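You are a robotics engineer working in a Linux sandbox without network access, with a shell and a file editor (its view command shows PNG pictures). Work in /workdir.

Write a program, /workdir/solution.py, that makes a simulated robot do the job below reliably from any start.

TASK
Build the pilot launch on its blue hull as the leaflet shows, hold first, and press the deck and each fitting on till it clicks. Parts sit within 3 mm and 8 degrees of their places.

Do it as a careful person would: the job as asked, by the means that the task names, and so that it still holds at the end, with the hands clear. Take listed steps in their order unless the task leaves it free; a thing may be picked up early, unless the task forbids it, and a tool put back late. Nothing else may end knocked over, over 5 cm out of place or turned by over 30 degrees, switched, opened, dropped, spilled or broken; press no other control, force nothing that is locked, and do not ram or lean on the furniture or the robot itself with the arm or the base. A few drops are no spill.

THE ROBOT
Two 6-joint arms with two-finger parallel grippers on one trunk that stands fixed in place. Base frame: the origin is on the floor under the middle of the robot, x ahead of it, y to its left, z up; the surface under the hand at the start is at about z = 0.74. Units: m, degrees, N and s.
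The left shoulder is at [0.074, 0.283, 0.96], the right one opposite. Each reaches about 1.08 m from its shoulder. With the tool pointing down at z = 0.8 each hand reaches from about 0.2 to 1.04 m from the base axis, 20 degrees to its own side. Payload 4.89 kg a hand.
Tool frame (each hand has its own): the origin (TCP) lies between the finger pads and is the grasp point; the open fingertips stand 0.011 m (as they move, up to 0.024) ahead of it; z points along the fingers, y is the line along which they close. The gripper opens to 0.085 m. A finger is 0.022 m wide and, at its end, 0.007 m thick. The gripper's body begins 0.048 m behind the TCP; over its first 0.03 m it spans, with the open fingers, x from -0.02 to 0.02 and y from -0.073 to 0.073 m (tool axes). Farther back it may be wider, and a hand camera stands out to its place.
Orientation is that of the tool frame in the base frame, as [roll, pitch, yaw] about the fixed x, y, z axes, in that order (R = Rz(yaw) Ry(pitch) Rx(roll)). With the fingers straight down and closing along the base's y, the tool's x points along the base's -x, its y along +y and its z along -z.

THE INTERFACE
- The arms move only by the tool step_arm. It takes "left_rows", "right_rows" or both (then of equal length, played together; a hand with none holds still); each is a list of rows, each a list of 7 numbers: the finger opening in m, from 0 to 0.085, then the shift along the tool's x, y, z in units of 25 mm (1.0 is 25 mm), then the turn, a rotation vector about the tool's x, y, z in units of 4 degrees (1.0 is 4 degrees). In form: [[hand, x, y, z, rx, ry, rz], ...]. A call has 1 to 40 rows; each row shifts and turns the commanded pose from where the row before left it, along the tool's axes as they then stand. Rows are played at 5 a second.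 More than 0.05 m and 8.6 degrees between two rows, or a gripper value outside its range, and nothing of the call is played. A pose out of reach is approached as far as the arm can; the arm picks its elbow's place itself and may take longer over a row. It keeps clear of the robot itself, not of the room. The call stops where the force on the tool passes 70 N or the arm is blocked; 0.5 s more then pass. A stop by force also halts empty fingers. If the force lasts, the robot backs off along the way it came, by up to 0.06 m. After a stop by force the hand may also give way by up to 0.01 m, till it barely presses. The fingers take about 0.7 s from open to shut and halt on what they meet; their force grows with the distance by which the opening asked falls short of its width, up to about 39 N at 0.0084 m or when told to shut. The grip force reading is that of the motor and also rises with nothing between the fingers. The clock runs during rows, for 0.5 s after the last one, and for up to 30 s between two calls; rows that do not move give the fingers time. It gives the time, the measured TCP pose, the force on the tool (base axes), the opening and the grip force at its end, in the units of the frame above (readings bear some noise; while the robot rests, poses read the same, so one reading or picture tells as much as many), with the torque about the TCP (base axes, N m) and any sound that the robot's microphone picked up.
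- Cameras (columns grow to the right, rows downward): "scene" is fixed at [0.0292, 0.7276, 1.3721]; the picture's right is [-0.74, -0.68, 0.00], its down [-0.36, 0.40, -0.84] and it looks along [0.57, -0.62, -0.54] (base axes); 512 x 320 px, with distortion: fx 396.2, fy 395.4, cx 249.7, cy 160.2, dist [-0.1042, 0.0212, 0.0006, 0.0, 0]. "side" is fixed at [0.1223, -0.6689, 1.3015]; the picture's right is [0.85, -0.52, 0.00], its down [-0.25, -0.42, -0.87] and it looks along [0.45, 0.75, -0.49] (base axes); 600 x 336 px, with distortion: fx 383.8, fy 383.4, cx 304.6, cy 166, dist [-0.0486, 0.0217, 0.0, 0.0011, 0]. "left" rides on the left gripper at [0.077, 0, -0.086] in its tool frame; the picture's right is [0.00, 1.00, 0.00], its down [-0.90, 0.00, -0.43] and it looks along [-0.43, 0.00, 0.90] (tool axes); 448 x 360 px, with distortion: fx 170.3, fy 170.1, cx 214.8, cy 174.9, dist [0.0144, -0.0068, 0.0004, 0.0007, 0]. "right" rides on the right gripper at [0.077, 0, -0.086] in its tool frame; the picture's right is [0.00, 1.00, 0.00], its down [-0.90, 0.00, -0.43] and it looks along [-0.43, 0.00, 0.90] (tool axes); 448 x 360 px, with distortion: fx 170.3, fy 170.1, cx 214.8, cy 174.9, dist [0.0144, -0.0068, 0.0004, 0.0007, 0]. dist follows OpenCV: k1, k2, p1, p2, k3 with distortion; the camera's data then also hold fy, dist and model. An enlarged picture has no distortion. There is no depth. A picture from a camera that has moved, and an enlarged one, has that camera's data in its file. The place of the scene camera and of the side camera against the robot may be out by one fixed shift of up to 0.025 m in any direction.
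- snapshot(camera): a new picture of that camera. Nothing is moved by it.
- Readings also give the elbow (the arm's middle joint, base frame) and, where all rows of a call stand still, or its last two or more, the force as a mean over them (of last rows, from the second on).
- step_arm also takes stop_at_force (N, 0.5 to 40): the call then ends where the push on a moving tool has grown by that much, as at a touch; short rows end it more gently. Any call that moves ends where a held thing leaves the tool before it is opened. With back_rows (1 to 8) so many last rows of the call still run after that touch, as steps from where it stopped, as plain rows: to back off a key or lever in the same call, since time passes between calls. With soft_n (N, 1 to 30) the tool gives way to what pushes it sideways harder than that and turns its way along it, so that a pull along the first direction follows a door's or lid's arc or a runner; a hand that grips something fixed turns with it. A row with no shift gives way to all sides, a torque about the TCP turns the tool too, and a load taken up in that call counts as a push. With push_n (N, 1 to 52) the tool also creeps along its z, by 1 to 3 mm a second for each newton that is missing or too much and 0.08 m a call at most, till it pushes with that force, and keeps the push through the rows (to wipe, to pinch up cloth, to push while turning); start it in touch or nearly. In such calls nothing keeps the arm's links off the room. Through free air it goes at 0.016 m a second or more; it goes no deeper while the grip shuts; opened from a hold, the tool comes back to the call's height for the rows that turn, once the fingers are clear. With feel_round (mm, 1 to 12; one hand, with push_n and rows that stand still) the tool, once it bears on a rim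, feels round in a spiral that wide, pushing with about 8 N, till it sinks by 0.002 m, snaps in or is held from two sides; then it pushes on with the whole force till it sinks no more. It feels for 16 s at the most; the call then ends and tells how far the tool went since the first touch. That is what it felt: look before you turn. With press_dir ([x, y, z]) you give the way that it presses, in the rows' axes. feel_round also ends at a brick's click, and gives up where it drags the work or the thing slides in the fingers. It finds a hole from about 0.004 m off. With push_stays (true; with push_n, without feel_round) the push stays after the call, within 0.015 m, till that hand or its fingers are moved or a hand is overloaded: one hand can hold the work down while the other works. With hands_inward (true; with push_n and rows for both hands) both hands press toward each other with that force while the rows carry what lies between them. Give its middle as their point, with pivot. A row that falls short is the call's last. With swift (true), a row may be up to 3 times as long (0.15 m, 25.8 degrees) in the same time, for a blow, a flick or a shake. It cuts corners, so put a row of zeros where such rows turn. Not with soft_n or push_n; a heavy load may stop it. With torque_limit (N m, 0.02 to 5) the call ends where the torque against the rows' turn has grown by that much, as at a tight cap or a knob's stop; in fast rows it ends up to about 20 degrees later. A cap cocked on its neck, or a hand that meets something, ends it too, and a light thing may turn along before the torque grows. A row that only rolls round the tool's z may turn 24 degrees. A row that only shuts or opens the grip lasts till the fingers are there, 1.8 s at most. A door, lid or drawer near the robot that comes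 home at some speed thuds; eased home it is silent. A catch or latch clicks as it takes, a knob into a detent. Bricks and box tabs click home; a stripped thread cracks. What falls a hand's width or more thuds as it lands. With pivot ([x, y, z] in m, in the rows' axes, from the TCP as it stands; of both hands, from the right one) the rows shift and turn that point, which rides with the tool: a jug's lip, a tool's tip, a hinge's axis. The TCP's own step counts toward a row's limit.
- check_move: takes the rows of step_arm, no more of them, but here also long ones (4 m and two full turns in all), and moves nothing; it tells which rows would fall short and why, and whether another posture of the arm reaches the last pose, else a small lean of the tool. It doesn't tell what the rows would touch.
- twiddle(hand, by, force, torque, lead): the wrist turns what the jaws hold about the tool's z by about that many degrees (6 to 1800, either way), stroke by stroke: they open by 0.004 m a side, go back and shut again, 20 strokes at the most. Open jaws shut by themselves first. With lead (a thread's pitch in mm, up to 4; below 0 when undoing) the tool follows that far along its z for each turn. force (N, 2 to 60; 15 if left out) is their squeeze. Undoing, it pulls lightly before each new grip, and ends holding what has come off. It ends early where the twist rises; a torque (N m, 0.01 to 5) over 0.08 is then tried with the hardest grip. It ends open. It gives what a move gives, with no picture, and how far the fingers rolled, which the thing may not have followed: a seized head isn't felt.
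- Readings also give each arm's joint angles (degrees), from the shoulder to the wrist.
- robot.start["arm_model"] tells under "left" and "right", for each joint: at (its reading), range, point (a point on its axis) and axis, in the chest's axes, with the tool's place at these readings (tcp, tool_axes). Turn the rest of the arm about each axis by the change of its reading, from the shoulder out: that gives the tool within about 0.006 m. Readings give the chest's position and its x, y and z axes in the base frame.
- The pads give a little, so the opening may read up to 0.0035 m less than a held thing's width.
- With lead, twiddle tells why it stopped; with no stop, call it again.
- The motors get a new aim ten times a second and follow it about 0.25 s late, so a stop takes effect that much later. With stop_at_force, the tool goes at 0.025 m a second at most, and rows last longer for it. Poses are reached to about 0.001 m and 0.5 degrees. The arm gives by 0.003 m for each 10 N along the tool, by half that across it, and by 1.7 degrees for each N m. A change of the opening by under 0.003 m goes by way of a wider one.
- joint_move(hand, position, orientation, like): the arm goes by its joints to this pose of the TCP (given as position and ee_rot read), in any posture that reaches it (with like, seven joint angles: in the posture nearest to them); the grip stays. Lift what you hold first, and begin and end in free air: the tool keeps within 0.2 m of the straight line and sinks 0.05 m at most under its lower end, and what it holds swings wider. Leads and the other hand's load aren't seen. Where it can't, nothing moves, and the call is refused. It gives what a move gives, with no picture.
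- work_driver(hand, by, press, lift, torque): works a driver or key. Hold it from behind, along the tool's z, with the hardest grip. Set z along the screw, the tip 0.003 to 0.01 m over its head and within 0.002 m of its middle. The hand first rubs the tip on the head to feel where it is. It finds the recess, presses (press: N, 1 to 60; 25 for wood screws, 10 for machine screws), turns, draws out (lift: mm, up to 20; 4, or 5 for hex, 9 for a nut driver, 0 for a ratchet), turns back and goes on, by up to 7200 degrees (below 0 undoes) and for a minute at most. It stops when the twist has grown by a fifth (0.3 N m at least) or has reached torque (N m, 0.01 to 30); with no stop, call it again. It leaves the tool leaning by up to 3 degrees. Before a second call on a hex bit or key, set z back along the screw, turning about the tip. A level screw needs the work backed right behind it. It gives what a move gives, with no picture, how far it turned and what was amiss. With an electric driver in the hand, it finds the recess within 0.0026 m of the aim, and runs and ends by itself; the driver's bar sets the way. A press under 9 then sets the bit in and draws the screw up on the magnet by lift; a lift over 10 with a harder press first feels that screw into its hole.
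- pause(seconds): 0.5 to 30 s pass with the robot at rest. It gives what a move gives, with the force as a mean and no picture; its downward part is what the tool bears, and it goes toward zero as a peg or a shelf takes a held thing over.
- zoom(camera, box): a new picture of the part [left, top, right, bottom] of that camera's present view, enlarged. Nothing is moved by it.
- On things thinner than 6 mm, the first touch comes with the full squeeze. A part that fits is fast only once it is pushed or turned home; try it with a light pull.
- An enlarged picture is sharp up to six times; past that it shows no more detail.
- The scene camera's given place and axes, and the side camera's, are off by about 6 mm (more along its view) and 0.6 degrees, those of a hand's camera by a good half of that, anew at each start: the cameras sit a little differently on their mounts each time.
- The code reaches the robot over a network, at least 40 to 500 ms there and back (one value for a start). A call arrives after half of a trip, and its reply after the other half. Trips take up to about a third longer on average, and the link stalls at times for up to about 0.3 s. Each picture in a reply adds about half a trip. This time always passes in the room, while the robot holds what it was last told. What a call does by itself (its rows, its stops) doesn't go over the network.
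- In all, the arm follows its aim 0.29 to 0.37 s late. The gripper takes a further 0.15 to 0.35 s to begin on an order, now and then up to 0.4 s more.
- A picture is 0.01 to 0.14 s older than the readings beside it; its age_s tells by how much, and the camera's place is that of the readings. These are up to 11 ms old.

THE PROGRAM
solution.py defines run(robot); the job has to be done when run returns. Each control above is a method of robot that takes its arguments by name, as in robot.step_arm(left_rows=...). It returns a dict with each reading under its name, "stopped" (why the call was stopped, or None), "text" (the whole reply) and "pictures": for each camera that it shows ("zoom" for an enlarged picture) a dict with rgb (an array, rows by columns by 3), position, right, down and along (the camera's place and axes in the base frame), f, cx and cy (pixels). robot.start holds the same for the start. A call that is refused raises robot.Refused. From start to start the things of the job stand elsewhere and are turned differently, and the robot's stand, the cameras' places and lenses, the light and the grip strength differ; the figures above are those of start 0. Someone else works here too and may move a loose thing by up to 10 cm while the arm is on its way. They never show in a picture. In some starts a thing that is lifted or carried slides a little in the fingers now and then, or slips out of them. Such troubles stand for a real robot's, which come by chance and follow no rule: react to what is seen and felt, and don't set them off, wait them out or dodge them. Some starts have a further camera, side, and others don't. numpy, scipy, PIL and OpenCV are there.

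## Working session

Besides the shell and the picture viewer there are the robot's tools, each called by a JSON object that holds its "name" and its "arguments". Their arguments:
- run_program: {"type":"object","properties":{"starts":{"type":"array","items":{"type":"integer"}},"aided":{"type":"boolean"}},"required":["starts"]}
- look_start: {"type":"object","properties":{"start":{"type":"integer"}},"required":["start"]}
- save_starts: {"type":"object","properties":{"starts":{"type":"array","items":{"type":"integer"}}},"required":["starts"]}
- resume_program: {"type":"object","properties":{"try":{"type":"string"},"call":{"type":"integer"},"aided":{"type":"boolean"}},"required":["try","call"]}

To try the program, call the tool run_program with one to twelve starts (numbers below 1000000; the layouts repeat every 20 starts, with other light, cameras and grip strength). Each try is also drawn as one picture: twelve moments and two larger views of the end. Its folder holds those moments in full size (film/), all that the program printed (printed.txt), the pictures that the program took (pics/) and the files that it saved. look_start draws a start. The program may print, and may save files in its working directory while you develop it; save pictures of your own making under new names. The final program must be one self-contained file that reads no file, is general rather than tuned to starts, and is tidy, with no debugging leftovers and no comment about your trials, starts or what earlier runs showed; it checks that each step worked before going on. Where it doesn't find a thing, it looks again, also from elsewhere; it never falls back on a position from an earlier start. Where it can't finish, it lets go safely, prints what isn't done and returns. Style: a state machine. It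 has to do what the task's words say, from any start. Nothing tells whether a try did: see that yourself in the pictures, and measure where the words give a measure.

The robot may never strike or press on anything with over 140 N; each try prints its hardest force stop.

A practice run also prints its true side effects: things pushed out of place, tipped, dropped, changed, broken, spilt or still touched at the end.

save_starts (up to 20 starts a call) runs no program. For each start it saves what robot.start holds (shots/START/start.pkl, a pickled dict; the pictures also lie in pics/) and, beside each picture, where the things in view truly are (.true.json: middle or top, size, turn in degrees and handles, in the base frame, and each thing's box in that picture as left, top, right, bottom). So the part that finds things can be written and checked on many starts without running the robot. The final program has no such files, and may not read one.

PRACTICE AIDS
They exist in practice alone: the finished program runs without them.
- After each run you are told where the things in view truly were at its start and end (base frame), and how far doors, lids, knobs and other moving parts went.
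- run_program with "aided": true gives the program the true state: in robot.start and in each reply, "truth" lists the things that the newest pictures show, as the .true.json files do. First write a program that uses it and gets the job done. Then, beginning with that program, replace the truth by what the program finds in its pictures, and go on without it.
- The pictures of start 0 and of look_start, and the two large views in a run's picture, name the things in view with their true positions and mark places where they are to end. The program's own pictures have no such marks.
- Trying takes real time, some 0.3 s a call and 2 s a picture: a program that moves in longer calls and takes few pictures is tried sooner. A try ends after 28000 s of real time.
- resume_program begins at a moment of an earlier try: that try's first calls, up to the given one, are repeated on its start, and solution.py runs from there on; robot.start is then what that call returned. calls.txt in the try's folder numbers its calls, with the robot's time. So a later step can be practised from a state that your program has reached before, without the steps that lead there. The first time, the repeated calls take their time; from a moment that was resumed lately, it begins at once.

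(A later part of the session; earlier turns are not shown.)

```bash
cd /workdir && python3 summ.py runs/015_start{1,3,4,8,9,11} | cut -c1-520
```

```text
== runs/015_start1 The pilot launch is built. / sim 1418 s, cpu 22 s
   hull [0.7100 0.1451 0.7400] -90.01 met 0.87 found 19, least like 0.64
  #80 trim weig l g90/0 RELAY pin0.4 r(0.1,0.5 0.90) g(0.3,-1.7 0.92) held z3.4 p-11.1 0.79 <set_down>
  #112 battery l pin1.0 r(-0.8,0.8 0.71) g(-0.0,-0.0 0.80) held z-1.2 p0.0 0.75 | t1.3 n1 F3 [-0.7 0.4 1.2] i(1.0,-0.9 0.46)
  #167 deck l g90/-40 pin1.5 r(-0.1,-0.1 0.87) g(0.2,1.5 0.84) held z-0.3 p0.0 0.68 | t5.4 SNAP n8 F6 [-0.6 -0.3 0.3]
  #209 bollard l pin0.1 r(-0.4,0.1 0.76) g(-0.1,1.7 0.70) held z-0.3 p-0.0 0.53 | t3.6 SNAP n4 F2 [-0.7 0.3 0.2]
  #274 towing po r L20 pin2.5 r(-0.5,0.2 0.71) g(-0.3,-1.1 0.70) held z-0.5 p0.0 0.69 | t6.2 SNAP n8 F4 [-0.6 -1.1 1.0]
  #345 vent l L10 pin1.5 r(-0.3,0.3 0.96) g(-0.1,-2.2 0.97) held z-0.0 p0.0 0.94 | t5.8 SNAP n8 F4 [-0.2 -0.1 0.0]
  #368 wheelhous r pin0.7 r(-0.2,0.1 0.92) g(0.2,0.5 0.91) held z-0.1 p-0.0 0.91 | t4.4 SNAP,POP n12 F8 [0.0 -0.2 0.3] <press_again deck> n8 F7  <press_again cabin> SNAP n0 F2 
  #415 roof r pin1.9 r(-1.0,-0.2 0.73) g(0.5,-1.6 0.77) held z0.4 p-0.0 0.72 | SNAP,POP t0.3 n12 F8 [0.0 0.9 0.1] <press_again deck> n8 F7  <press_again cabin> n8 F8  <press_again wheelhouse> n0 F0  <press_again roof> n8 F7  <press_again deck> n8 F7  <press_again cabin> n8 F7  <press_again wheelhouse> n0 F0  <press_again roof> n8 F7 
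  #522 radar dom r L10 pin1.1 r(0.2,-0.0 0.98) g(-0.2,0.8 0.99) held z0.0 p-0.0 0.97 | t6.1 SNAP n6 F3 [-0.1 0.2 0.7] <press_again deck> n8 F7  <press_again cabin> n8 F7  <press_again wheelhouse> n0 F0  <press_again roof> n8 F7  <press_again radar dome> n8 F7  <press_again deck> n8 F7  <press_again cabin> n8 F7  <press_again wheelhouse> n0 F0  <press_again roof> n8 F7  <press_again radar dome> n8 F7 
  #647 mast r pin1.5 r(-0.1,0.1 0.75) g(-0.0,1.5 0.74) held z0.1 p-0.0 0.72 | t5.0 SNAP n5 F2 [-0.4 0.5 1.0] POP <press_again deck> n8 F8  <press_again cabin> SNAP n8 F7  <press_again wheelhouse> n0 F0  <press_again roof> n8 F7  <press_again mast> POP SNAP n8 F7  <press_again deck> n8 F7  <press_again cabin> n8 F7  <press_again wheelhouse> n0 F0  <press_again roof> SNAP n0 F1  <withdraw>
== runs/015_start3 The pilot launch is built. / sim 965 s, cpu 20 s
   hull [0.6100 -0.0548 0.7404] -89.98 met 0.85 found 19, least like 0.61
  #309 vent r L10 pin0.9 r(-0.0,0.2 0.95) g(-0.0,-0.6 0.97) held z-0.1 p0.0 0.94 | t5.3 SNAP n6 F2 [-0.5 0.1 0.1] POP <press_again deck> n8 F7  <press_again cabin> SNAP n0 F1 
  #349 wheelhous r pin0.7 r(-0.5,0.0 0.93) g(-0.0,-0.9 0.94) held z3.4 p-0.0 0.94 | t4.9 SNAP n7 F3 [-0.9 0.3 0.2]
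  #370 roof r pin0.8 r(-0.2,0.2 0.73) g(-0.2,-0.0 0.79) held z2.2 p-0.0 0.79 | t3.8 SNAP n4 F2 [-0.9 0.5 0.6]
  #387 radar dom r pin1.3 r(-0.1,0.2 0.96) g(-0.0,-0.6 0.98) held z-0.1 p-0.0 0.92 | t5.6 POP SNAP,POP POP POP n12 F7 [-0.3 0.7 -0.3] <press_again deck> SNAP n8 F9  <press_again cabin> SNAP n8 F7  <press_again wheelhouse> n0 F0  <press_again roof> SNAP,SNAP n0 F1 
  #446 mast r pin0.4 r(-0.2,-0.0 0.76) g(0.0,-1.3 0.72) held z0.1 p-0.0 0.72 | t5.7 SNAP n7 F4 [-0.6 1.3 0.2] <withdraw>
== runs/015_start4 The pilot launch is built. / sim 1147 s, cpu 21 s
   hull [0.6100 0.0451 0.7402] -90.01 met 0.82 found 19, least like 0.53
  #80 trim weig l pin0.4 r(2.0,2.6 0.15)
  #87 trim weig l pinGONE <search>
  #110 battery l g90/0 RELAY pin0.8 r(-0.1,0.2 0.49) g(0.2,-0.0 0.47) held z-1.3 p6.2 0.75 <set_down>
  #300 life raft r pin0.2 r(0.1,0.0 0.98) g(-0.0,-0.2 0.93) held z0.0 p-0.0 0.94 | t4.8 SNAP,POP n12 F8 [0.4 0.4 0.1] <press_again deck> SNAP n0 F1 
  #372 vent r L10 pin0.2 r(-0.2,0.2 0.94) g(-0.0,0.2 0.89) held z0.2 p-0.0 0.76 | t5.1 SNAP n7 F4 [-0.4 0.4 -0.4] POP <press_again deck> n8 F7  <press_again cabin> SNAP n0 F1 
  #411 wheelhous r pin0.3 r(-0.0,-0.0 0.84) g(-0.2,0.4 0.81) held z-0.2 p-0.0 0.70 | SNAP t0.1 n0 F2 [0.0 0.0 0.1] POP <press_again deck> n8 F7  <press_again cabin> SNAP n0 F1 
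  #445 roof r pin0.6 r(0.5,0.2 0.72) g(0.1,0.3 0.76) held z0.4 p0.0 0.68 | t4.9 POP SNAP n12 F8 [-0.5 -0.2 -0.1] <press_again deck> n8 F7  <press_again cabin> SNAP n0 F1 
  #492 radar dom r pin0.7 r(0.0,-0.1 0.97) g(0.1,1.3 0.99) held z-0.1 p-0.0 0.96 | t6.6 POP,POP SNAP POP POP,SNAP,SNAP n12 F7 [0.1 -0.1 -0.4] POP <press_again deck> n8 F8  <press_again cabin> SNAP n8 F7  <press_again wheelhouse> n0 F0  <press_again roof> SNAP,SNAP n0 F2 
  #552 mast r pin0.3 r(-0.2,0.3 0.72) g(-0.0,0.6 0.73) held z0.5 p0.0 0.71 | t4.6 POP SNAP n12 F7 [0.2 0.6 -0.3] <press_again deck> n8 F7  <press_again cabin> SNAP n0 F2  <withdraw>
== runs/015_start8 Not done: every part is in place, but a catch has popped and wouldn't click again. / sim 1537 s, cpu 25 s
   hull [0.7601 0.0950 0.7399] -90.15 met 0.82 found 19, least like 0.56
  #80 trim weig l L20 pin1.1 r(0.4,0.2 0.95) g(-0.0,0.1 0.93) held z-0.7 p0.0 0.94 | t4.6 n7 F5 [-0.5 -0.3 0.3] i(0.2,-1.5 0.79)
  #105 battery l pin3.4 r(-0.1,0.4 0.64) g(0.1,1.5 0.73) held z-2.3 p3.5 0.65 | t5.5 n12 F7 [0.4 1.4 3.8] <feel_in> {feel_in:it sank and bears again, or is held from} n3 F7 [-1.4 0.2 3.9] <reseat> n15 F16 [-1.5 0.2 2.9] <back_off> <put_back> held z6.3 p-11.8 0.57 <set_down>
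  #156 battery l pin4.0 r(0.1,-0.6 0.67) g(-0.1,-0.0 0.70) held z-2.1 p-0.0 0.63 | t7.0 n6 F2 [-0.4 0.4 2.3] i(-0.1,-0.3 0.60)
  #178 motor l pin0.7 r(-1.5,-3.1 0.12)
  #184 motor l pinGONE <search>
  #209 servo l L20 pin1.1 r(0.1,0.2 0.98) g(-0.1,-0.1 0.90) held z0.3 p-0.0 0.93 <set_down>
  #270 bollard l pin0.8 r(0.3,0.0 0.75) g(-0.0,1.2 0.71) held z0.0 p-0.0 0.73 | t5.6 SNAP n7 F4 [-0.3 -0.6 0.0]
  #347 towing po r L20 pin1.9 r(0.2,0.0 0.77) g(-0.1,0.8 0.74) held z-0.3 p0.0 0.66 | t6.6 SNAP n8 F4 [-0.7 -0.7 0.9]
  #406 smoke sta r L10 pin0.1 r(0.3,-0.1 1.00) g(-0.1,-0.7 0.97) held z-0.1 p0.0 0.88 | t5.9 SNAP n7 F4 [-0.4 -0.3 0.4]
  #428 vent r L10 pin0.8 r(-0.2,0.1 0.99) g(0.1,0.3 0.91) held z0.0 p0.0 0.82 | SNAP,POP t0.6 n12 F7 [-0.1 -0.2 0.1] <press_again deck> n8 F7  <press_again cabin> SNAP n0 F1 
  #473 wheelhous r pin1.0 r(-0.1,0.0 0.94) g(-0.2,-0.6 0.87) held z-0.0 p-0.0 0.86 | SNAP,POP t0.3 n12 F7 [0.0 -0.3 0.0] <press_again deck> n8 F8  <press_again cabin> SNAP n0 F1 
  #520 roof r L10 pin1.0 r(-0.0,0.4 0.62) g(0.5,1.1 0.65) held z-0.0 p-0.0 0.60 | t5.7 POP n12 F7 [-0.1 -0.1 0.3] <feel_in> n3 F6 [0.2 0.2 0.4] <reseat> POP n15 F16 [0.4 -0.2 -0.4] <back_off> <put_back> held z-0.2 p-0.0 0.65 <set_down>
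  #572 roof r L10 g0/12 pin1.0 r(-0.0,-0.2 0.76) g(0.3,1.8 0.74) held z0.4 p-0.0 0.63 | SNAP t4.1 n0 F1 [-0.1 0.8 4.1] <press_again deck> n8 F7  <press_again cabin> SNAP n8 F7  <press_again wheelhouse> n0 F0  <press_again roof> SNAP n0 F1 
  #617 radar dom r pin0.8 r(0.1,0.1 0.98) g(-0.1,0.9 0.99) held z-0.1 p0.0 0.94 | t5.6 POP SNAP,POP SNAP n12 F7 [-0.4 0.1 0.4] <press_again deck> n8 F7  <press_again cabin> n8 F7  <press_again wheelhouse> n0 F0  <press_again roof> n8 F6  <press_again radar dome> POP SNAP POP,POP n8 F7  <press_again deck> SNAP n8 F7  <press_again cabin> SNAP n8 F7  <press_again wheelhouse> n0 F0  <press_again roof> n8 F6  <press_again radar dome> n8 F6 
  #748 mast r L10 pin0.7 r(0.2,-0.1 0.77) g(-0.1,-1.4 0.79) held z-0.1 p-0.0 0.75 | SNAP t0.6 n0 F1 [0.7 0.5 0.6] <press_again deck> n8 F6  <press_again cabin> n8 F8  <press_again wheelhouse> n0 F0  <press_again roof> n8 F8  <press_again mast> n8 F7  <press_again deck> n8 F7  <press_again cabin> n8 F7  <press_again wheelhouse> n0 F0  <press_again roof> n8 F6  <press_again mast> n8 F6  <withdraw>
== runs/015_start9 The pilot launch is built. / sim 1612 s, cpu 25 s
   hull [0.7101 -0.0050 0.7400] -89.95 met 0.83 found 19, least like 0.62
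  #80 trim weig l pin0.5 r(0.6,0.3 0.98) g(-0.3,-0.1 0.92) {carry_over:the held thing left the tool; the comman} <lose_part> <search>
  #120 battery l pin3.3 r(0.1,-0.4 0.76) g(0.2,1.7 0.80) held z-2.5 p3.7 0.75 | t6.4 n12 F8 [-0.4 1.3 3.9] <feel_in> {feel_in:it sank and bears again, or is held from} n3 F7 [1.0 0.1 3.5] <reseat> n15 F15 [1.3 -0.4 3.3] <back_off> <put_back> held z0.1 p5.7 0.71 <set_down>
  #172 battery l pin3.0 r(0.2,-0.2 0.74) g(-0.2,1.3 0.72) held z-0.8 p3.7 0.75 | t3.8 n12 F7 [0.2 0.2 3.3] <feel_in> {feel_in:it sank and bears again, or is held from} n3 F8 [0.7 0.0 3.4] <reseat> n2 F2 [0.8 0.1 2.4] i(0.1,-1.3 0.57)
  #225 servo l pin0.3 r(0.1,-0.0 0.99) g(-0.0,1.3 0.95) held z0.1 p-0.0 0.92 | t4.6 n9 F5 [0.4 -2.3 -0.2] i(-2.1,1.0 0.89)
  #251 deck l g90/-40 pin2.0 r(0.2,0.2 0.85) g(-0.0,0.9 0.87) held z0.1 p0.0 0.81 | t5.3 n12 F7 [-0.2 -1.1 0.2] <feel_in> SNAP n1 F7 [0.2 -0.9 -0.1]
  #297 bollard l pin0.6 r(-0.4,0.2 0.78) g(0.0,1.7 0.78) held z-0.0 p-0.0 0.75 | t5.9 SNAP n7 F3 [-0.3 -0.5 0.2]
  #319 bollard l pin1.3 r(-0.0,0.2 0.77) g(-0.2,-0.7 0.78) held z0.1 p-0.0 0.76 | t5.3 SNAP n7 F3 [0.7 -0.6 -0.1]
  #371 towing po r pin3.1 r(-0.1,0.1 0.73) g(-0.0,-0.1 0.74) held z0.0 p0.0 0.71 | t6.1 SNAP n7 F4 [-0.7 -0.2 0.1]
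  #457 vent r L10 pin0.2 r(0.1,0.1 0.94) g(-0.0,-1.4 0.96) held z-0.1 p-0.0 0.91 | t5.0 SNAP,POP n12 F9 [-0.1 0.6 0.1] <press_again deck> n8 F7  <press_again cabin> SNAP n0 F1 
  #504 wheelhous r pin0.9 r(0.0,0.2 0.86) g(-0.1,-0.4 0.87) {carry_over:the held thing left the tool; the comman} <lose_part> <search>
  #537 roof r pin1.3 r(-0.7,0.1 0.64) g(0.2,1.1 0.62) held z0.3 p0.0 0.68 | t3.8 SNAP,POP POP SNAP n12 F9 [-0.1 1.2 -0.4] <press_again deck> n8 F7  <press_again cabin> n8 F8  <press_again wheelhouse> n0 F0  <press_again roof> n8 F7  <press_again deck> n8 F7  <press_again cabin> n8 F8  <press_again wheelhouse> n0 F0  <press_again roof> n8 F6 
  #652 radar dom r pin0.1 r(0.1,0.3 0.95) g(-0.0,0.2 0.97) held z-0.2 p0.0 0.95 | t6.3 SNAP n7 F3 [-0.1 0.3 0.6] <press_again deck> n8 F7  <press_again cabin> n8 F9  <press_again wheelhouse> n0 F0  <press_again roof> n8 F7  <press_again radar dome> n8 F7  <press_again deck> n8 F7  <press_again cabin> n8 F7  <press_again wheelhouse> n0 F0  <press_again roof> n8 F8  <press_again radar dome> POP n8 F7 
  #786 mast r pin0.2 r(-0.0,-0.3 0.74) g(-0.0,1.7 0.72) held z0.4 p-0.0 0.71 | SNAP t5.7 n0 F1 [-0.1 0.1 5.7] <press_again deck> n8 F7  <press_again cabin> n8 F7  <press_again wheelhouse> n0 F0  <press_again roof> n8 F7  <press_again mast> SNAP POP SNAP n8 F7  <press_again deck> n8 F8  <press_again cabin> n8 F8  <press_again wheelhouse> n0 F0  <press_again roof> SNAP n0 F1  <withdraw>
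== runs/015_start11 Not done: every part is in place, but a catch has popped and wouldn't click again. / sim 1776 s, cpu 24 s
   hull [0.6600 0.0949 0.7402] -90.14 met 0.84 found 19, least like 0.62
  #80 trim weig l pin1.9 r(2.2,3.1 0.14)
  #87 trim weig l pinGONE <search>
  #154 servo l L10 g90/0 RELAY pin0.4 r(-0.4,-0.1 0.96) g(0.0,-0.2 0.99) held z3.3 p0.0 0.99 <set_down>
  #188 deck l g90/-40 pin0.6 r(0.1,0.0 0.82) g(-0.1,-0.6 0.82) held z-0.4 p-0.0 0.84 | t5.0 SNAP n7 F5 [-0.9 -0.2 0.3]
  #229 bollard l pin0.5 r(-0.4,-0.3 0.76) g(-0.1,0.5 0.77) held z-0.6 p0.0 0.67 | t5.5 SNAP n7 F3 [-0.2 0.0 0.1]
  #306 towing po l L10 pin0.9 r(-0.3,0.1 0.53) g(-0.1,0.1 0.52) held z0.1 p-0.0 0.83 | t5.2 SNAP n9 F6 [-0.8 -0.2 -0.3]
  #391 wheelhous r pin0.2 r(0.0,0.2 0.90) g(-0.1,-2.2 0.84) {carry_over:the held thing left the tool; the comman} <lose_part> <search>
  #407 wheelhous r pin0.9 r(-0.3,0.2 0.81) g(-0.1,-0.5 0.77) held z-0.2 p0.0 0.78 | t3.8 SNAP,POP n12 F7 [-0.7 -1.0 0.2] <press_again deck> n8 F7  <press_again cabin> SNAP n0 F1 
  #453 roof r pin1.2 r(-0.1,-0.2 0.72) g(-0.0,1.0 0.77) held z0.2 p0.0 0.72 | t5.0 POP SNAP POP,SNAP n12 F7 [-0.5 1.0 -0.1] <press_again deck> n8 F7  <press_again cabin> n8 F7  <press_again wheelhouse> n0 F0  <press_again roof> POP SNAP n8 F8  <press_again deck> n8 F7  <press_again cabin> n8 F7  <press_again wheelhouse> n0 F0  <press_again roof> POP SNAP n8 F7 
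  #559 radar dom r pin2.3 r(0.0,-0.1 0.97) g(-0.0,-1.6 0.98) held z-0.1 p0.0 0.96 | SNAP t1.0 n0 F2 [-0.3 0.1 1.0] <press_again deck> n8 F7  <press_again cabin> n8 F7  <press_again wheelhouse> n0 F0  <press_again roof> POP SNAP POP,POP SNAP SNAP n8 F6  <press_again radar dome> n8 F8  <press_again deck> n8 F8  <press_again cabin> n8 F7  <press_again wheelhouse> n0 F0  <press_again roof> POP SNAP n8 F7  <press_again radar dome> POP SNAP n8 F6 
  #681 mast l pin0.3 r(-0.3,-0.1 0.77) g(0.1,0.1 0.75) held z0.2 p-0.0 0.72 | t4.5 SNAP n7 F4 [0.1 -0.2 -0.2] <press_again deck> n8 F8  <press_again cabin> n8 F7  <press_again wheelhouse> n0 F0  <press_again roof> n8 F7  <press_again mast> n8 F6  <press_again deck> n8 F8  <press_again cabin> n8 F7  <press_again wheelhouse> n0 F0  <press_again roof> POP SNAP POP SNAP POP,POP n8 F8  <press_again mast> SNAP,SNAP n8 F7  <withdraw>
```

```bash
cd /workdir && ls && wc -l src/*.py && cat mk.sh && cat summ.py && cat dev/log.py
```

```text
base.py
body.py
cal.pkl
cal.py
cal2.pkl
dev
extra.pkl
fit1.py
fit2.py
fit3.py
fit4.py
fit5.py
fit6.py
fit7.py
geofit.py
hull0.pkl
hull1.pkl
leaf.pkl
leaf.py
lib.py
mk.sh
mont.py
mounts0.pkl
ortho.py
pics
plantest.py
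rec.py
rect.py
runs
shots
solution.py
src
start0
summ.py
t1.py
t2.py
t3.py
t4.py
t5.py
t6.py
t7.py
tb.py
tones.pkl
tones.py
   69 src/a_head.py
  116 src/b_shape.py
  103 src/c_parts.py
   96 src/d_view.py
  192 src/e_arm.py
   84 src/f_hull.py
   77 src/g_tone.py
  152 src/h_find.py
   97 src/i_fit.py
   97 src/j_room.py
  124 src/k_plan.py
  419 src/z_main.py
 1626 total
#!/bin/sh
cd /workdir
if [ "$1" = final ]; then cat src/*.py > solution.py; else cat src/*.py dev/log.py > solution.py; fi
python3 -c "import ast;ast.parse(open('solution.py').read())" && wc -l solution.py
import pickle,sys,re,numpy as np
def calls(d):
    f=open(d+'/log.pkl','rb');out=[]
    while True:
        try:out.append(pickle.load(f))
        except Exception:return out
QUIET=('choose','reach_down','grasp','carry_over','check_hold','release','inspect','book','check_catches','find_hull','tour','measure_hull','survey','report')
if __name__=='__main__':
  full='-a' in sys.argv
  for d in [a for a in sys.argv[1:] if a[0]!='-']:
    print('==',d,open(d+'/printed.txt').read().strip().replace('\n',' / ')[:300]);line='';goal=None;odd=True;nudges=0;fmax=0;st=''
    def flush():
        if odd or full:print(' ',line)
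    for l in open(d+'/events.txt'):
        l=l.rstrip()
        m=re.match(r'(\d+)s #(\d+) (\w+) ?(.*)',l)
        if m:
            if st in('insert','feel_in','reseat','press_again'):
                line+=' n%d F%.0f %s'%(nudges,fmax,last)
                odd|=nudges>6
            st=m[3];nudges=fmax=0
            if st=='approach':
                flush();odd=False
                a=re.match(r'(.*) (left|right) at .* cost (\S+) lean (\S+) grip (\S+) final (\S+)',m[4]);line='#%s %s %s%s%s%s'%(m[2],a[1][:9],a[2][0],' L'+a[4] if a[4]!='0' else '',' g'+a[5] if a[5]!='0/0' else '','' if a[6]=='True' else ' RELAY');goal=None
            elif st=='insert':goal=np.array(re.findall(r'-?[\d.]+',m[4]),float);line+=' |'
            elif st not in QUIET:line+=' <%s%s>'%(st,' '+m[4] if st=='press_again' else '');odd=True;goal=goal if st in('feel_in','reseat') else None
        elif 'pinpoint' in l:
            line+=' pin'+l.split()[2 if 'moved' in l else 1];odd|='GONE' in l
        elif 'fit_held' in l:
            v=re.findall(r'-?[\d.]+',l.split(' d ')[1]);line+=' held z%s p%s %s'%(v[2],v[4],v[6]);odd|=abs(float(v[2]))>2 or abs(float(v[4]))>1.5 or float(v[6])<.55
        elif 'fit_standing' in l:
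            v=re.findall(r'-?[\d.]+',l.split(' d ')[1]);line+=' %s(%s,%s %s)'%(st[0],v[0],v[1],v[6]);odd|=float(v[6])<.5
        elif l.startswith('     #'):
            v=re.search(r'\} \[(.*?)\] F \[(.*?)\]',l);p=np.array(v[1].split(),float);f=np.array(v[2].split(),float)
            heard=re.findall(r'heard: ([a-z, ]*?)(?: stopped|$| the | on )',l);stop=re.findall(r'stopped.*?: (.*)',l)
            last='' if goal is None else '[%.1f %.1f %.1f]'%tuple(p-goal)
            if st in('insert','feel_in','reseat','press_again'):nudges+=' 3 {}' in l;fmax=max(fmax,np.linalg.norm(f))
            if heard:line+=' '+heard[0].upper().replace(' ','');odd|=heard[0]!='snap'
            if stop and not('changed by' in stop[0] and st in('insert','set_down','press_again')):line+=' {%s:%s}'%(st,stop[0][:40]);odd=True
            elif stop and goal is not None:line+=' t%.1f'%(p-goal)[2]
        else:line+=' '+l.strip();odd=True
    flush()


import pickle as _pickle, traceback as _tb, time as _time
_T=[0.0]
_ev=open('events.txt','w')
def _say(*a):
    _ev.write(' '.join(str(x) for x in a)+'\n');_ev.flush()
def _r(v,n=1):return '['+' '.join('%.*f'%(n,x) for x in v)+']'
class _Logged:
    def __init__(s,robot):
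        s._r=robot;s.start=robot.start;s.Refused=robot.Refused;s.n=0
        s._f=open('log.pkl','wb');_pickle.dump(('start',{},dict(robot.start)),s._f)
    def __getattr__(s,name):
        def call(**kw):
            s.n+=1
            try:r=getattr(s._r,name)(**kw)
            except s._r.Refused as e:
                _pickle.dump((name,kw,('refused',str(e))),s._f);s._f.flush();print('REFUSED',name,e);raise
            d=dict(r)
            if name not in('zoom','snapshot'):d.pop('pictures',None)
            _pickle.dump((name,kw,d),s._f);s._f.flush();_T[0]=r.get('time_s',_T[0])
            if name=='step_arm':
                h='left' if 'left_rows' in kw else 'right';o={k:v for k,v in kw.items() if not k.endswith('rows') and k!='press_dir'}
                x=[l[:90] for l in r['text'].split('\n') if not l.startswith(('left_','right_','chest','time_s',h+' joints'))]
                _say('     #%d'%s.n,h[0],len(kw[h+'_rows']),o,_r(np.array(r[h+'_position'])*1e3),'F',_r(r.get(h+'_mean force') or r[h+'_contact_force']),'gap %.1f'%(r[h+'_finger_gap']*1e3),*x)
            elif r.get('heard'):_say('     heard in picture:',r['heard'])
            return r
        return call
_fits=open('fits.pkl','wb');_B=[None,''];_depth=[0]
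def _wrap_fit(name):
    f=globals()[name]
    def g(view,kind,frame,*a,**k):
        m=f(view,kind,frame,*a,**k)
        if _depth[0]:return m
        d=inverse(view.tool)@m.frame@inverse(frame)@view.tool
        c=carry(frame,kind.shape.middle);dm=(carry(m.frame,kind.shape.middle)-c)@view.tool[:3,:3]
        _say('    ',name,kind.name,'d',_r(dm*1e3,1),_r(turn_of(d[:3,:3])),'met %.2f'%m.met)
        _dump(name,view,kind,frame,(m.frame,m.met));return m
    globals()[name]=g
def _dump(name,view,kind,frame,out):
    a=_B[0].plan.arm
    _pickle.dump(dict(state=_B[1],fn=name,kind=kind.name,frame=frame,out=out,n=_B[0].robot.n,tool=view.tool,cam=view.frame,gap=a.gap,tint=a.tint,hand=a.hand),_fits);_fits.flush()
for _n in('fit_standing','fit_held'):_wrap_fit(_n)
_pin=pinpoint
def pinpoint(view,tint,thing,*a,**k):
    _depth[0]+=1;out=_pin(view,tint,thing,*a,**k);_depth[0]-=1
    _dump('pinpoint',view,thing.kind,thing.frame,out and (out.frame,1))
    _say('     pinpoint','GONE' if out is None else 'moved %.1f mm %.0f deg'%(apart(thing.frame,out.frame)[0]*1e3,apart(thing.frame,out.frame)[1]));return out
_cal=calibrate
def calibrate(*a):
    out=_cal(*a);_say('     hull',_r(out[0][:3,3],4),'%.2f'%yaw_of(out[0]),'met %.2f'%out[2]);_pickle.dump(out,open('cal.pkl','wb'));return out
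_states=open('states.pkl','wb')
def _step(self,state):
    name=state.__name__;_B[:]=self,name;p=self.plan;t=''
    if name=='approach':
        T=p.thing.frame@p.hold;t='%s %s at %s like %.2f cost %.1f lean %.0f grip %d/%d final %s'%(p.thing.kind.name,p.arm.hand,_r(p.thing.middle,3),p.thing.likeness,p.cost,np.linalg.norm(tilt_and_yaw(T)[0]),p.grip.angle,p.grip.x,p.final)
    if name in('insert','set_down'):t='goal '+_r((p.goal@p.hold)[:3,3]*1e3)
    if name=='press_again':t=self.to_press[0].kind.name
    if name=='choose' and not self.fitted and not self.tries:_say('     found %d, least like %.2f'%(len(self.loose),min(x.likeness for x in self.loose)))
    _say('%.0fs #%d'%(_T[0],self.robot.n),name,t)
    _pickle.dump(dict(n=self.robot.n,state=name,hull=self.hull,leaflet=self.leaflet,table=self.table,tints=[a.tint for a in self.arms],loose=[(x.kind.name,x.frame,x.likeness) for x in self.loose],fitted=[(x.kind.name,x.frame) for x in self.fitted]),_states);_states.flush()
    if name=='lose_part':
        for c in('scene','side'):
            try:self.robot.snapshot(camera=c)
            except Exception:pass
    if name=='withdraw' and self.hull is not None and not self.holding:_closing(self)
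    return state()
def _closing(self):
    arm=self.arms[0];arm.opening=OPEN;ims=[]
    for off,yaw,lean in(((-0.22,0,0.30),0,20),((0,0.0,0.42),0,0)):
        self.travel(arm,stance(arm,self.hull[:3,3]+off,yaw,lean) if lean==0 else tool_at(self.hull[:3,3]+(-0.13,0,0.27),180,-15))
        ims.append(arm.look(carry(self.hull,box_corners((-.17,-.06,.05),(.2,.06,.17)))).rgb[:,:,::-1])
    cv2.imwrite('end.png',np.hstack(ims))
def _loop(self):
    state=self.find_hull
    while state:
        try:state=_step(self,state)
        except self.robot.Refused as refusal:
            state=self.report if self.trouble else self.give_up(f"a call was refused ({refusal})")
Builder.run=_loop
_run=run
def run(robot):
    try:_run(_Logged(robot))
    except Exception:print(_tb.format_exc());_say(_tb.format_exc())
    print('sim %.0f s, cpu %.0f s'%(_T[0],_time.process_time()))
```

```bash
cd /workdir && cat src/z_main.py
```

```text
# ---------------------------------------------------------------- the job

STATIONS = [(0.14, 0.12), (-0.15, 0.12), (-0.15, 0.36), (0.14, 0.36)]
HIGH_LOOKS = [(0.55, 0.10, 0.48), (0.70, 0.25, 0.42), (0.45, 0.30, 0.48)]
TRIES_PER_PART = 14
SEATED = 2.5 * MM


class Builder:
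    """The state machine. Each state is a method that does one step, checks it and returns the next state."""

    def __init__(self, robot):
        self.robot = robot
        self.arms = [Arm(robot, hand) for hand in HANDS]
        self.places = [(kind, pose(np.array(seat) * MM)) for kind in KIT for seat in sorted(kind.seats)]
        self.high_looks = list(HIGH_LOOKS)
        self.hull = self.leaflet = self.table = self.plan = self.trouble = None
        self.albums, self.wides, self.tiles = [], [], []
        self.sightings, self.loose, self.fitted = [], [], []
        self.to_search, self.to_press = [], []
        self.holding = False
        self.tries = self.clicks_before = self.latched_before = 0

    def run(self):
        state = self.find_hull
        while state:
            try:
                state = state()
            except self.robot.Refused as refusal:
                state = self.report if self.trouble else self.give_up(f"a call was refused ({refusal})")

    # What is known of the table and the boat

    def fixtures(self):
        return [(shape, frame) for shape, frame in ((HULL, self.hull), (LEAFLET, self.leaflet)) if frame is not None]

    def bodies(self, without=None):
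        things = [thing for thing in self.loose + self.fitted if thing is not without]
        return self.fixtures() + [(thing.kind.shape, thing.frame) for thing in things]

    def bodies_near(self, thing):
        """What may stand between the thing and a camera close over it."""
        return [(shape, frame) for shape, frame in self.bodies(thing)
                if np.linalg.norm(carry(frame, shape.middle) - thing.middle)
                < shape.radius + thing.kind.shape.radius + 0.03]

    def revise(self, gone=(), seen=()):
        """Strikes out and adds sightings, and settles anew which of them are the parts still to be fitted."""
        self.sightings = [thing for thing in self.sightings if thing not in gone] + list(seen)
        self.loose = sort_out(self.sightings, [kind for kind, _ in self.places[self.holding:]])

    def sightings_at(self, *things):
        return [other for other in self.sightings if any(overlap(thing, other) for thing in things)]

    def candidates(self, arm, view):
        colours = Colours(view, arm.tint)
        kinds = dict.fromkeys(kind for kind, _ in self.places)
        return [thing for kind in kinds for thing in colours.candidates(kind, TABLE) if thing.likeness > 0.3]

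    def clicks(self):
        return sum(arm.clicks for arm in self.arms)

    def latched(self):
        """How many catches hold, going by the clicks and pops that were heard."""
        return sum(arm.clicks - arm.pops for arm in self.arms)

    def open_catches(self):
        return sum(thing.kind.clicks for thing in self.fitted) - self.latched()

    def height_over_goal(self):
        return self.plan.arm.tool[2, 3] - (self.plan.goal @ self.plan.hold)[2, 3]

    def is_home(self):
        if self.plan.thing.kind.clicks:
            return self.latched() > self.latched_before and self.height_over_goal() < 3 * SEATED
        return self.height_over_goal() < SEATED and self.plan.arm.force[2] > 1

    def has_lost_part(self):
        arm = self.plan.arm
        return "left the tool" in str(arm.stopped) or arm.gap < 0.5 * self.plan.grip.width * MM

    # Moves that several states share

    def travel(self, arm, target, load=NO_LOAD):
        """Takes the hand over everything to the target, or to a safe height above it; tells whether it arrived."""
        for other in self.arms:
            if other is not arm and not self.park(other):
                return False
        relief = Relief(self.bodies())
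        route = relief.route(arm, relief.raised(arm, target, load), load, 0.025 if len(load) else 0.04)
        return route is not None and arm.follow(route)

    def park(self, arm):
        if apart(arm.tool, arm.rest)[0] < 0.03:
            return True
        route = Relief(self.bodies()).route(arm, arm.rest, NO_LOAD, 0.04) if self.fixtures() else None
        return arm.follow(route or arm.path([arm.rest], 0.04))

    def look_round(self, arm, middle):
        """Four overlapping pictures of the table round this point."""
        screens = self.fixtures() + [(thing.kind.shape, thing.frame) for thing in self.fitted]
        return [arm.look(middle + (x, y, 0) + box_corners((-0.11, -0.09, 0), (0.11, 0.09, 0)), screens)
                for x in (-0.075, 0.075) for y in (-0.06, 0.06)]

    def measure_standing(self, reach):
        arm, thing = self.plan.arm, self.plan.thing
        view = arm.look(surroundings(thing.kind.shape, thing.frame, 0.006))
        return fit_standing(view, thing.kind, thing.frame, reach)

    def come_down(self, arm, target, force):
        """Lowers the tool towards the target and a little beyond, ever more slowly, till it meets this force."""
        for height, stride in ((0.022, 0.005), (0.012, 0.0015)):
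            if arm.tool[2, 3] - target[2, 3] > height + 0.002 and not arm.lower(target, [height], stride, force + 2):
                return
        arm.lower(target, [0.009, -0.002], 0.0007, force)

    def ease_in(self, forces):
        """Bears down with one force after the other till the part is home; tells whether it is."""
        for force in forces:
            if self.is_home() or self.has_lost_part() or self.height_over_goal() < -2 * SEATED:
                break
            self.plan.arm.bear(force)
        return self.is_home()

    def let_go(self):
        plan, arm = self.plan, self.plan.arm
        if np.linalg.norm(arm.force) > 2:
            arm.bear(0.5)
        arm.set_fingers(plan.grip.width * MM + RELEASE_PLAY)
        arm.trim()
        arm.rise(plan.thing.kind.shape.high[2] + 0.02)
        self.holding = False

    def restart_search(self):
        self.to_search = [self.hull[:3, 3] + (x, side * y, 0) for side in (1, -1) for x, y in STATIONS]

    def give_up(self, trouble):
        self.trouble = trouble
        return self.put_back if self.holding else self.withdraw

    # States: finding hull and parts

    def find_hull(self):
        pictures = self.robot.start["pictures"]
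        self.hull = spot_hull([View(pictures[arm.hand], arm.tool, arm.mount, [(gripper(arm.gap), arm.tool)])
                               for arm in self.arms])
        return self.look_for_hull if self.hull is None else self.tour

    def look_for_hull(self):
        if not self.high_looks:
            return self.give_up("the hull wasn't found")
        (x, y, z), views, self.hull = self.high_looks.pop(0), [], None
        for arm, other in (self.arms, self.arms[::-1]):
            self.park(other)
            arm.move(stance(arm, np.array([x, arm.side * y, TABLE + z]), 0, 15))
            views.append(arm.look(box_corners((0.3, -0.8, TABLE), (1.2, 0.8, TABLE))))
        self.hull = spot_hull(views)
        return self.look_for_hull if self.hull is None else self.tour

    def tour(self):
        """Each hand takes pictures of the hull from all sides, and of its half of the table."""
        self.albums, self.wides, self.tiles = [], [], []
        for arm, other in (self.arms, self.arms[::-1]):
            if not self.park(other):
                return self.give_up(f"the {other.hand} arm is blocked")
            album, wides, mirror = [], [], np.array([1, arm.side, 1])
            for offset, yaw, lean in HULL_LOOKS:
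                arm.move(stance(arm, self.hull[:3, 3] + mirror * offset, arm.side * yaw, lean))
                album += [arm.look(carry(self.hull, end)) for end in HULL_ENDS]
            for station in STATIONS:
                middle = self.hull[:3, 3] + mirror * (*station, 0)
                arm.move(stance(arm, middle + mirror * (0, -0.04, 0.40), 90 * arm.side))
                wides.append(arm.look(middle + box_corners((-0.19, -0.16, 0), (0.19, 0.16, 0))))
                self.tiles += [(arm, view) for view in self.look_round(arm, middle)]
            arm.tint = wood_tint(wides)
            self.albums.append(album + wides)
            self.wides += [(arm, view) for view in wides]
        return self.measure_hull

    def measure_hull(self):
        hull, mounts, met = calibrate(self.albums, self.hull)
        if met < 0.6:
            return self.look_for_hull
        self.hull = hull
        for arm, mount in zip(self.arms, mounts):
            arm.mount = mount
        return self.survey

    def survey(self):
        for arm, view in self.wides + self.tiles:
            view.frame, view.screens[1:] = view.tool @ CAMERA @ arm.mount, self.fixtures()
        self.leaflet = spot_leaflet([Colours(view, arm.tint) for arm, view in self.wides], self.hull)
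        for arm, view in self.tiles:
            view.screens[1:] = self.fixtures()
            self.sightings += self.candidates(arm, view)
        self.revise()
        self.table = np.array([*carry(self.hull, HULL.corners)[:, :2], *[thing.middle[:2] for thing in self.loose]])
        self.restart_search()
        return self.choose

    def search(self):
        if not self.to_search:
            return self.give_up(f"the {self.places[0][0].name} wasn't found")
        middle = self.to_search.pop(0)
        arm = self.arms[int(middle[1] < 0)]
        arm.opening = OPEN
        if self.travel(arm, stance(arm, middle + (-0.04, 0, 0.40), 0)):
            self.revise(seen=[thing for view in self.look_round(arm, middle) for thing in self.candidates(arm, view)])
        return self.choose

    # States: taking a part

    def choose(self):
        if not self.places:
            return self.withdraw
        kind = self.places[0][0]
        things = [thing for thing in self.loose if thing.kind is kind]
        if not things:
            return self.search
        self.tries += 1
        if self.tries > TRIES_PER_PART:
            return self.give_up(f"the {kind.name} wouldn't go in place")
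        for thing in sorted(things, key=lambda thing: carry(inverse(self.hull), thing.middle)[0]):
            self.plan = self.plan_for(thing)
            if self.plan:
                return self.approach
        return self.give_up(f"the {kind.name} is out of reach")

    def plan_for(self, thing):
        relief = Relief(self.bodies(thing))
        return (plan_fitting(self.arms, thing, self.hull @ self.places[0][1], relief)
                or plan_relay(self.arms, thing, relief, self.table))

    def approach(self):
        """Goes over the part and looks whether, and exactly where, it is there."""
        arm, thing = self.plan.arm, self.plan.thing
        pick = thing.frame @ self.plan.hold
        arm.opening = self.plan.grip.width * MM + PICK_PLAY
        if not self.travel(arm, lookout(pick)):
            return self.choose
        view = arm.look(surroundings(thing.kind.shape, thing.frame, 0.015), self.bodies_near(thing))
        seen = pinpoint(view, arm.tint, thing)
        if seen is None:
            self.revise(gone=[other for other in self.sightings_at(thing) if other.kind is thing.kind])
            self.to_search.insert(0, np.append(thing.middle[:2], TABLE))
            return self.search
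        self.revise(self.sightings_at(thing, seen), [seen])
        self.plan = self.plan_for(seen)
        if not self.plan or self.plan.arm is not arm:
            return self.choose
        distance, angle = apart(pick, seen.frame @ self.plan.hold)
        return self.reach_down if distance < 0.012 and angle < 16 else self.choose

    def reach_down(self):
        """Brings the open fingers round the part and looks whether it stands between them."""
        plan, arm, thing = self.plan, self.plan.arm, self.plan.thing
        pick, clear = thing.frame @ plan.hold, thing.kind.shape.high[2] + 0.004
        arm.opening = plan.grip.width * MM + PICK_PLAY
        if arm.move(shifted(pick, clear * UP), 0.02) and arm.lower(pick, [clear - 0.005, 0], 0.004, 4):
            match = self.measure_standing(0.004)
            distance, angle = apart(match.frame @ plan.hold, arm.tool)
            if match.met > 0.42 and distance < 0.003 and angle < 5:
                thing.frame = match.frame
                return self.grasp
        arm.rise(clear + 0.01)
        return self.choose

    def grasp(self):
        plan, arm, thing = self.plan, self.plan.arm, self.plan.thing
        arm.set_fingers(0)
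        if abs(arm.gap - plan.grip.width * MM) > 0.004:
            self.let_go()
            return self.choose
        match = self.measure_standing(0.0015)
        plan.hold = hold_once_shut(plan.hold, arm.tool, match.frame if match.met > 0.5 else thing.frame)
        self.holding = True
        self.revise(gone=[thing])
        return self.carry_over

    def carry_over(self):
        plan = self.plan
        load = carry(inverse(plan.hold), cloud(plan.thing.kind.shape))
        arrived = self.travel(plan.arm, plan.goal @ plan.hold, load)
        if self.has_lost_part():
            return self.lose_part
        if arrived:
            return self.check_hold
        return self.put_back if plan.final else self.set_down

    def check_hold(self):
        """Looks how the part sits in the fingers after the journey."""
        plan, arm, kind = self.plan, self.plan.arm, self.plan.thing.kind
        frame = arm.tool @ inverse(plan.hold)
        match = fit_held(arm.look(surroundings(kind.shape, frame, 0.008)), kind, frame)
        if match.met > 0.45:
            plan.hold = inverse(match.frame) @ arm.tool
        elif plan.final:
            return self.put_back
        return self.insert if plan.final else self.set_down

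    def put_back(self):
        """Takes the part back to where it stood, to be taken afresh."""
        self.plan.goal, self.plan.final = self.plan.thing.frame, False
        self.tries += 2
        return self.carry_over

    def set_down(self):
        plan, arm = self.plan, self.plan.arm
        goal = plan.goal @ plan.hold
        if np.linalg.norm((goal - arm.tool)[:2, 3]) > 0.015:
            goal[:2, 3] = arm.tool[:2, 3]
        self.come_down(arm, goal, 2.5)
        thing = Thing(plan.thing.kind, goal @ inverse(plan.hold))
        self.let_go()
        self.revise(seen=[thing])
        return self.withdraw if self.trouble else self.choose

    def lose_part(self):
        arm = self.plan.arm
        self.holding = False
        self.to_search.insert(0, np.append(arm.tool[:2, 3], TABLE))
        arm.rise(0.04)
        return self.withdraw if self.trouble else self.search

    # States: fitting a part

    def insert(self):
        plan, arm = self.plan, self.plan.arm
        self.clicks_before, self.latched_before = self.clicks(), self.latched()
        self.come_down(arm, plan.goal @ plan.hold, 2.5)
        return self.after_pressing(np.linspace(3, 7, 12), self.feel_in)

    def feel_in(self):
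        """Feels for the seat where the part has come down on its rim."""
        if self.height_over_goal() > SEATED:
            self.plan.arm.feel_round(8)
        return self.after_pressing((4, 5, 6), self.reseat)

    def reseat(self):
        """Lets a part that is nearly home right itself on its seat, then takes it again and presses harder."""
        arm = self.plan.arm
        if self.height_over_goal() > 2 * SEATED:
            return self.back_off
        arm.bear(0.5)
        arm.set_fingers(self.plan.grip.width * MM + RELEASE_PLAY)
        arm.set_fingers(0)
        return self.after_pressing(np.linspace(3, 16, 14), self.back_off)

    def after_pressing(self, forces, otherwise):
        """Bears down with these forces at the most, and picks the state that follows."""
        if self.ease_in(forces) or (self.clicks() > self.clicks_before and self.height_over_goal() < SEATED):
            return self.release
        return self.lose_part if self.has_lost_part() else otherwise

    def back_off(self):
        self.plan.arm.trim()
        self.plan.arm.rise(0.02)
        return self.put_back

    def release(self):
        self.let_go()
        return self.book if self.plan.thing.kind.clicks else self.inspect

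    def inspect(self):
        """Looks whether a part that doesn't click lies in its cradle."""
        arm, thing = self.plan.arm, Thing(self.plan.thing.kind, self.plan.goal)
        yaw = tilt_and_yaw(arm.tool)[1]
        self.travel(arm, stance(arm, thing.middle + turn([0, 0, yaw]) @ (-0.035, 0, 0.18), yaw))
        match = fit_standing(arm.look(surroundings(thing.kind.shape, thing.frame, 0.01)), thing.kind, thing.frame, MM)
        return self.book if match.met > 0.35 else self.lose_part

    def book(self):
        """Counts the part as fitted, and notes what carries it in case a catch has popped."""
        last = Thing(self.plan.thing.kind, self.plan.goal)
        self.fitted.append(last)
        self.places.pop(0)
        self.tries = 0
        self.revise()
        self.restart_search()
        self.to_press = 2 * [thing for thing in self.fitted if thing.kind.clicks and carries(thing, last)]
        return self.check_catches

    def check_catches(self):
        return self.press_again if self.open_catches() > 0 and self.to_press else self.choose

    def press_again(self):
        """Presses with the fingertips on a part whose catch may have popped."""
        pressing = plan_pressing(self.arms, self.to_press.pop(0), Relief(self.bodies()))
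        if pressing:
            arm, tool, arm.opening = pressing
            if self.travel(arm, tool):
                self.come_down(arm, tool, 2.5)
                for force in np.linspace(3, 7, 8):
                    if self.open_catches() > 0:
                        arm.bear(force)
                arm.trim()
                arm.rise(0.03)
        return self.check_catches

    # States: the end

    def withdraw(self):
        for arm in self.arms:
            self.park(arm)
        return self.report

    def report(self):
        if self.places:
            print(f"Not done, as {self.trouble}:", ", ".join(kind.name for kind, _ in self.places))
        elif self.open_catches() > 0:
            print("Not done: every part is in place, but a catch has popped and wouldn't click again.")
        else:
            print("The pilot launch is built.")


def run(robot):
    Builder(robot).run()
```

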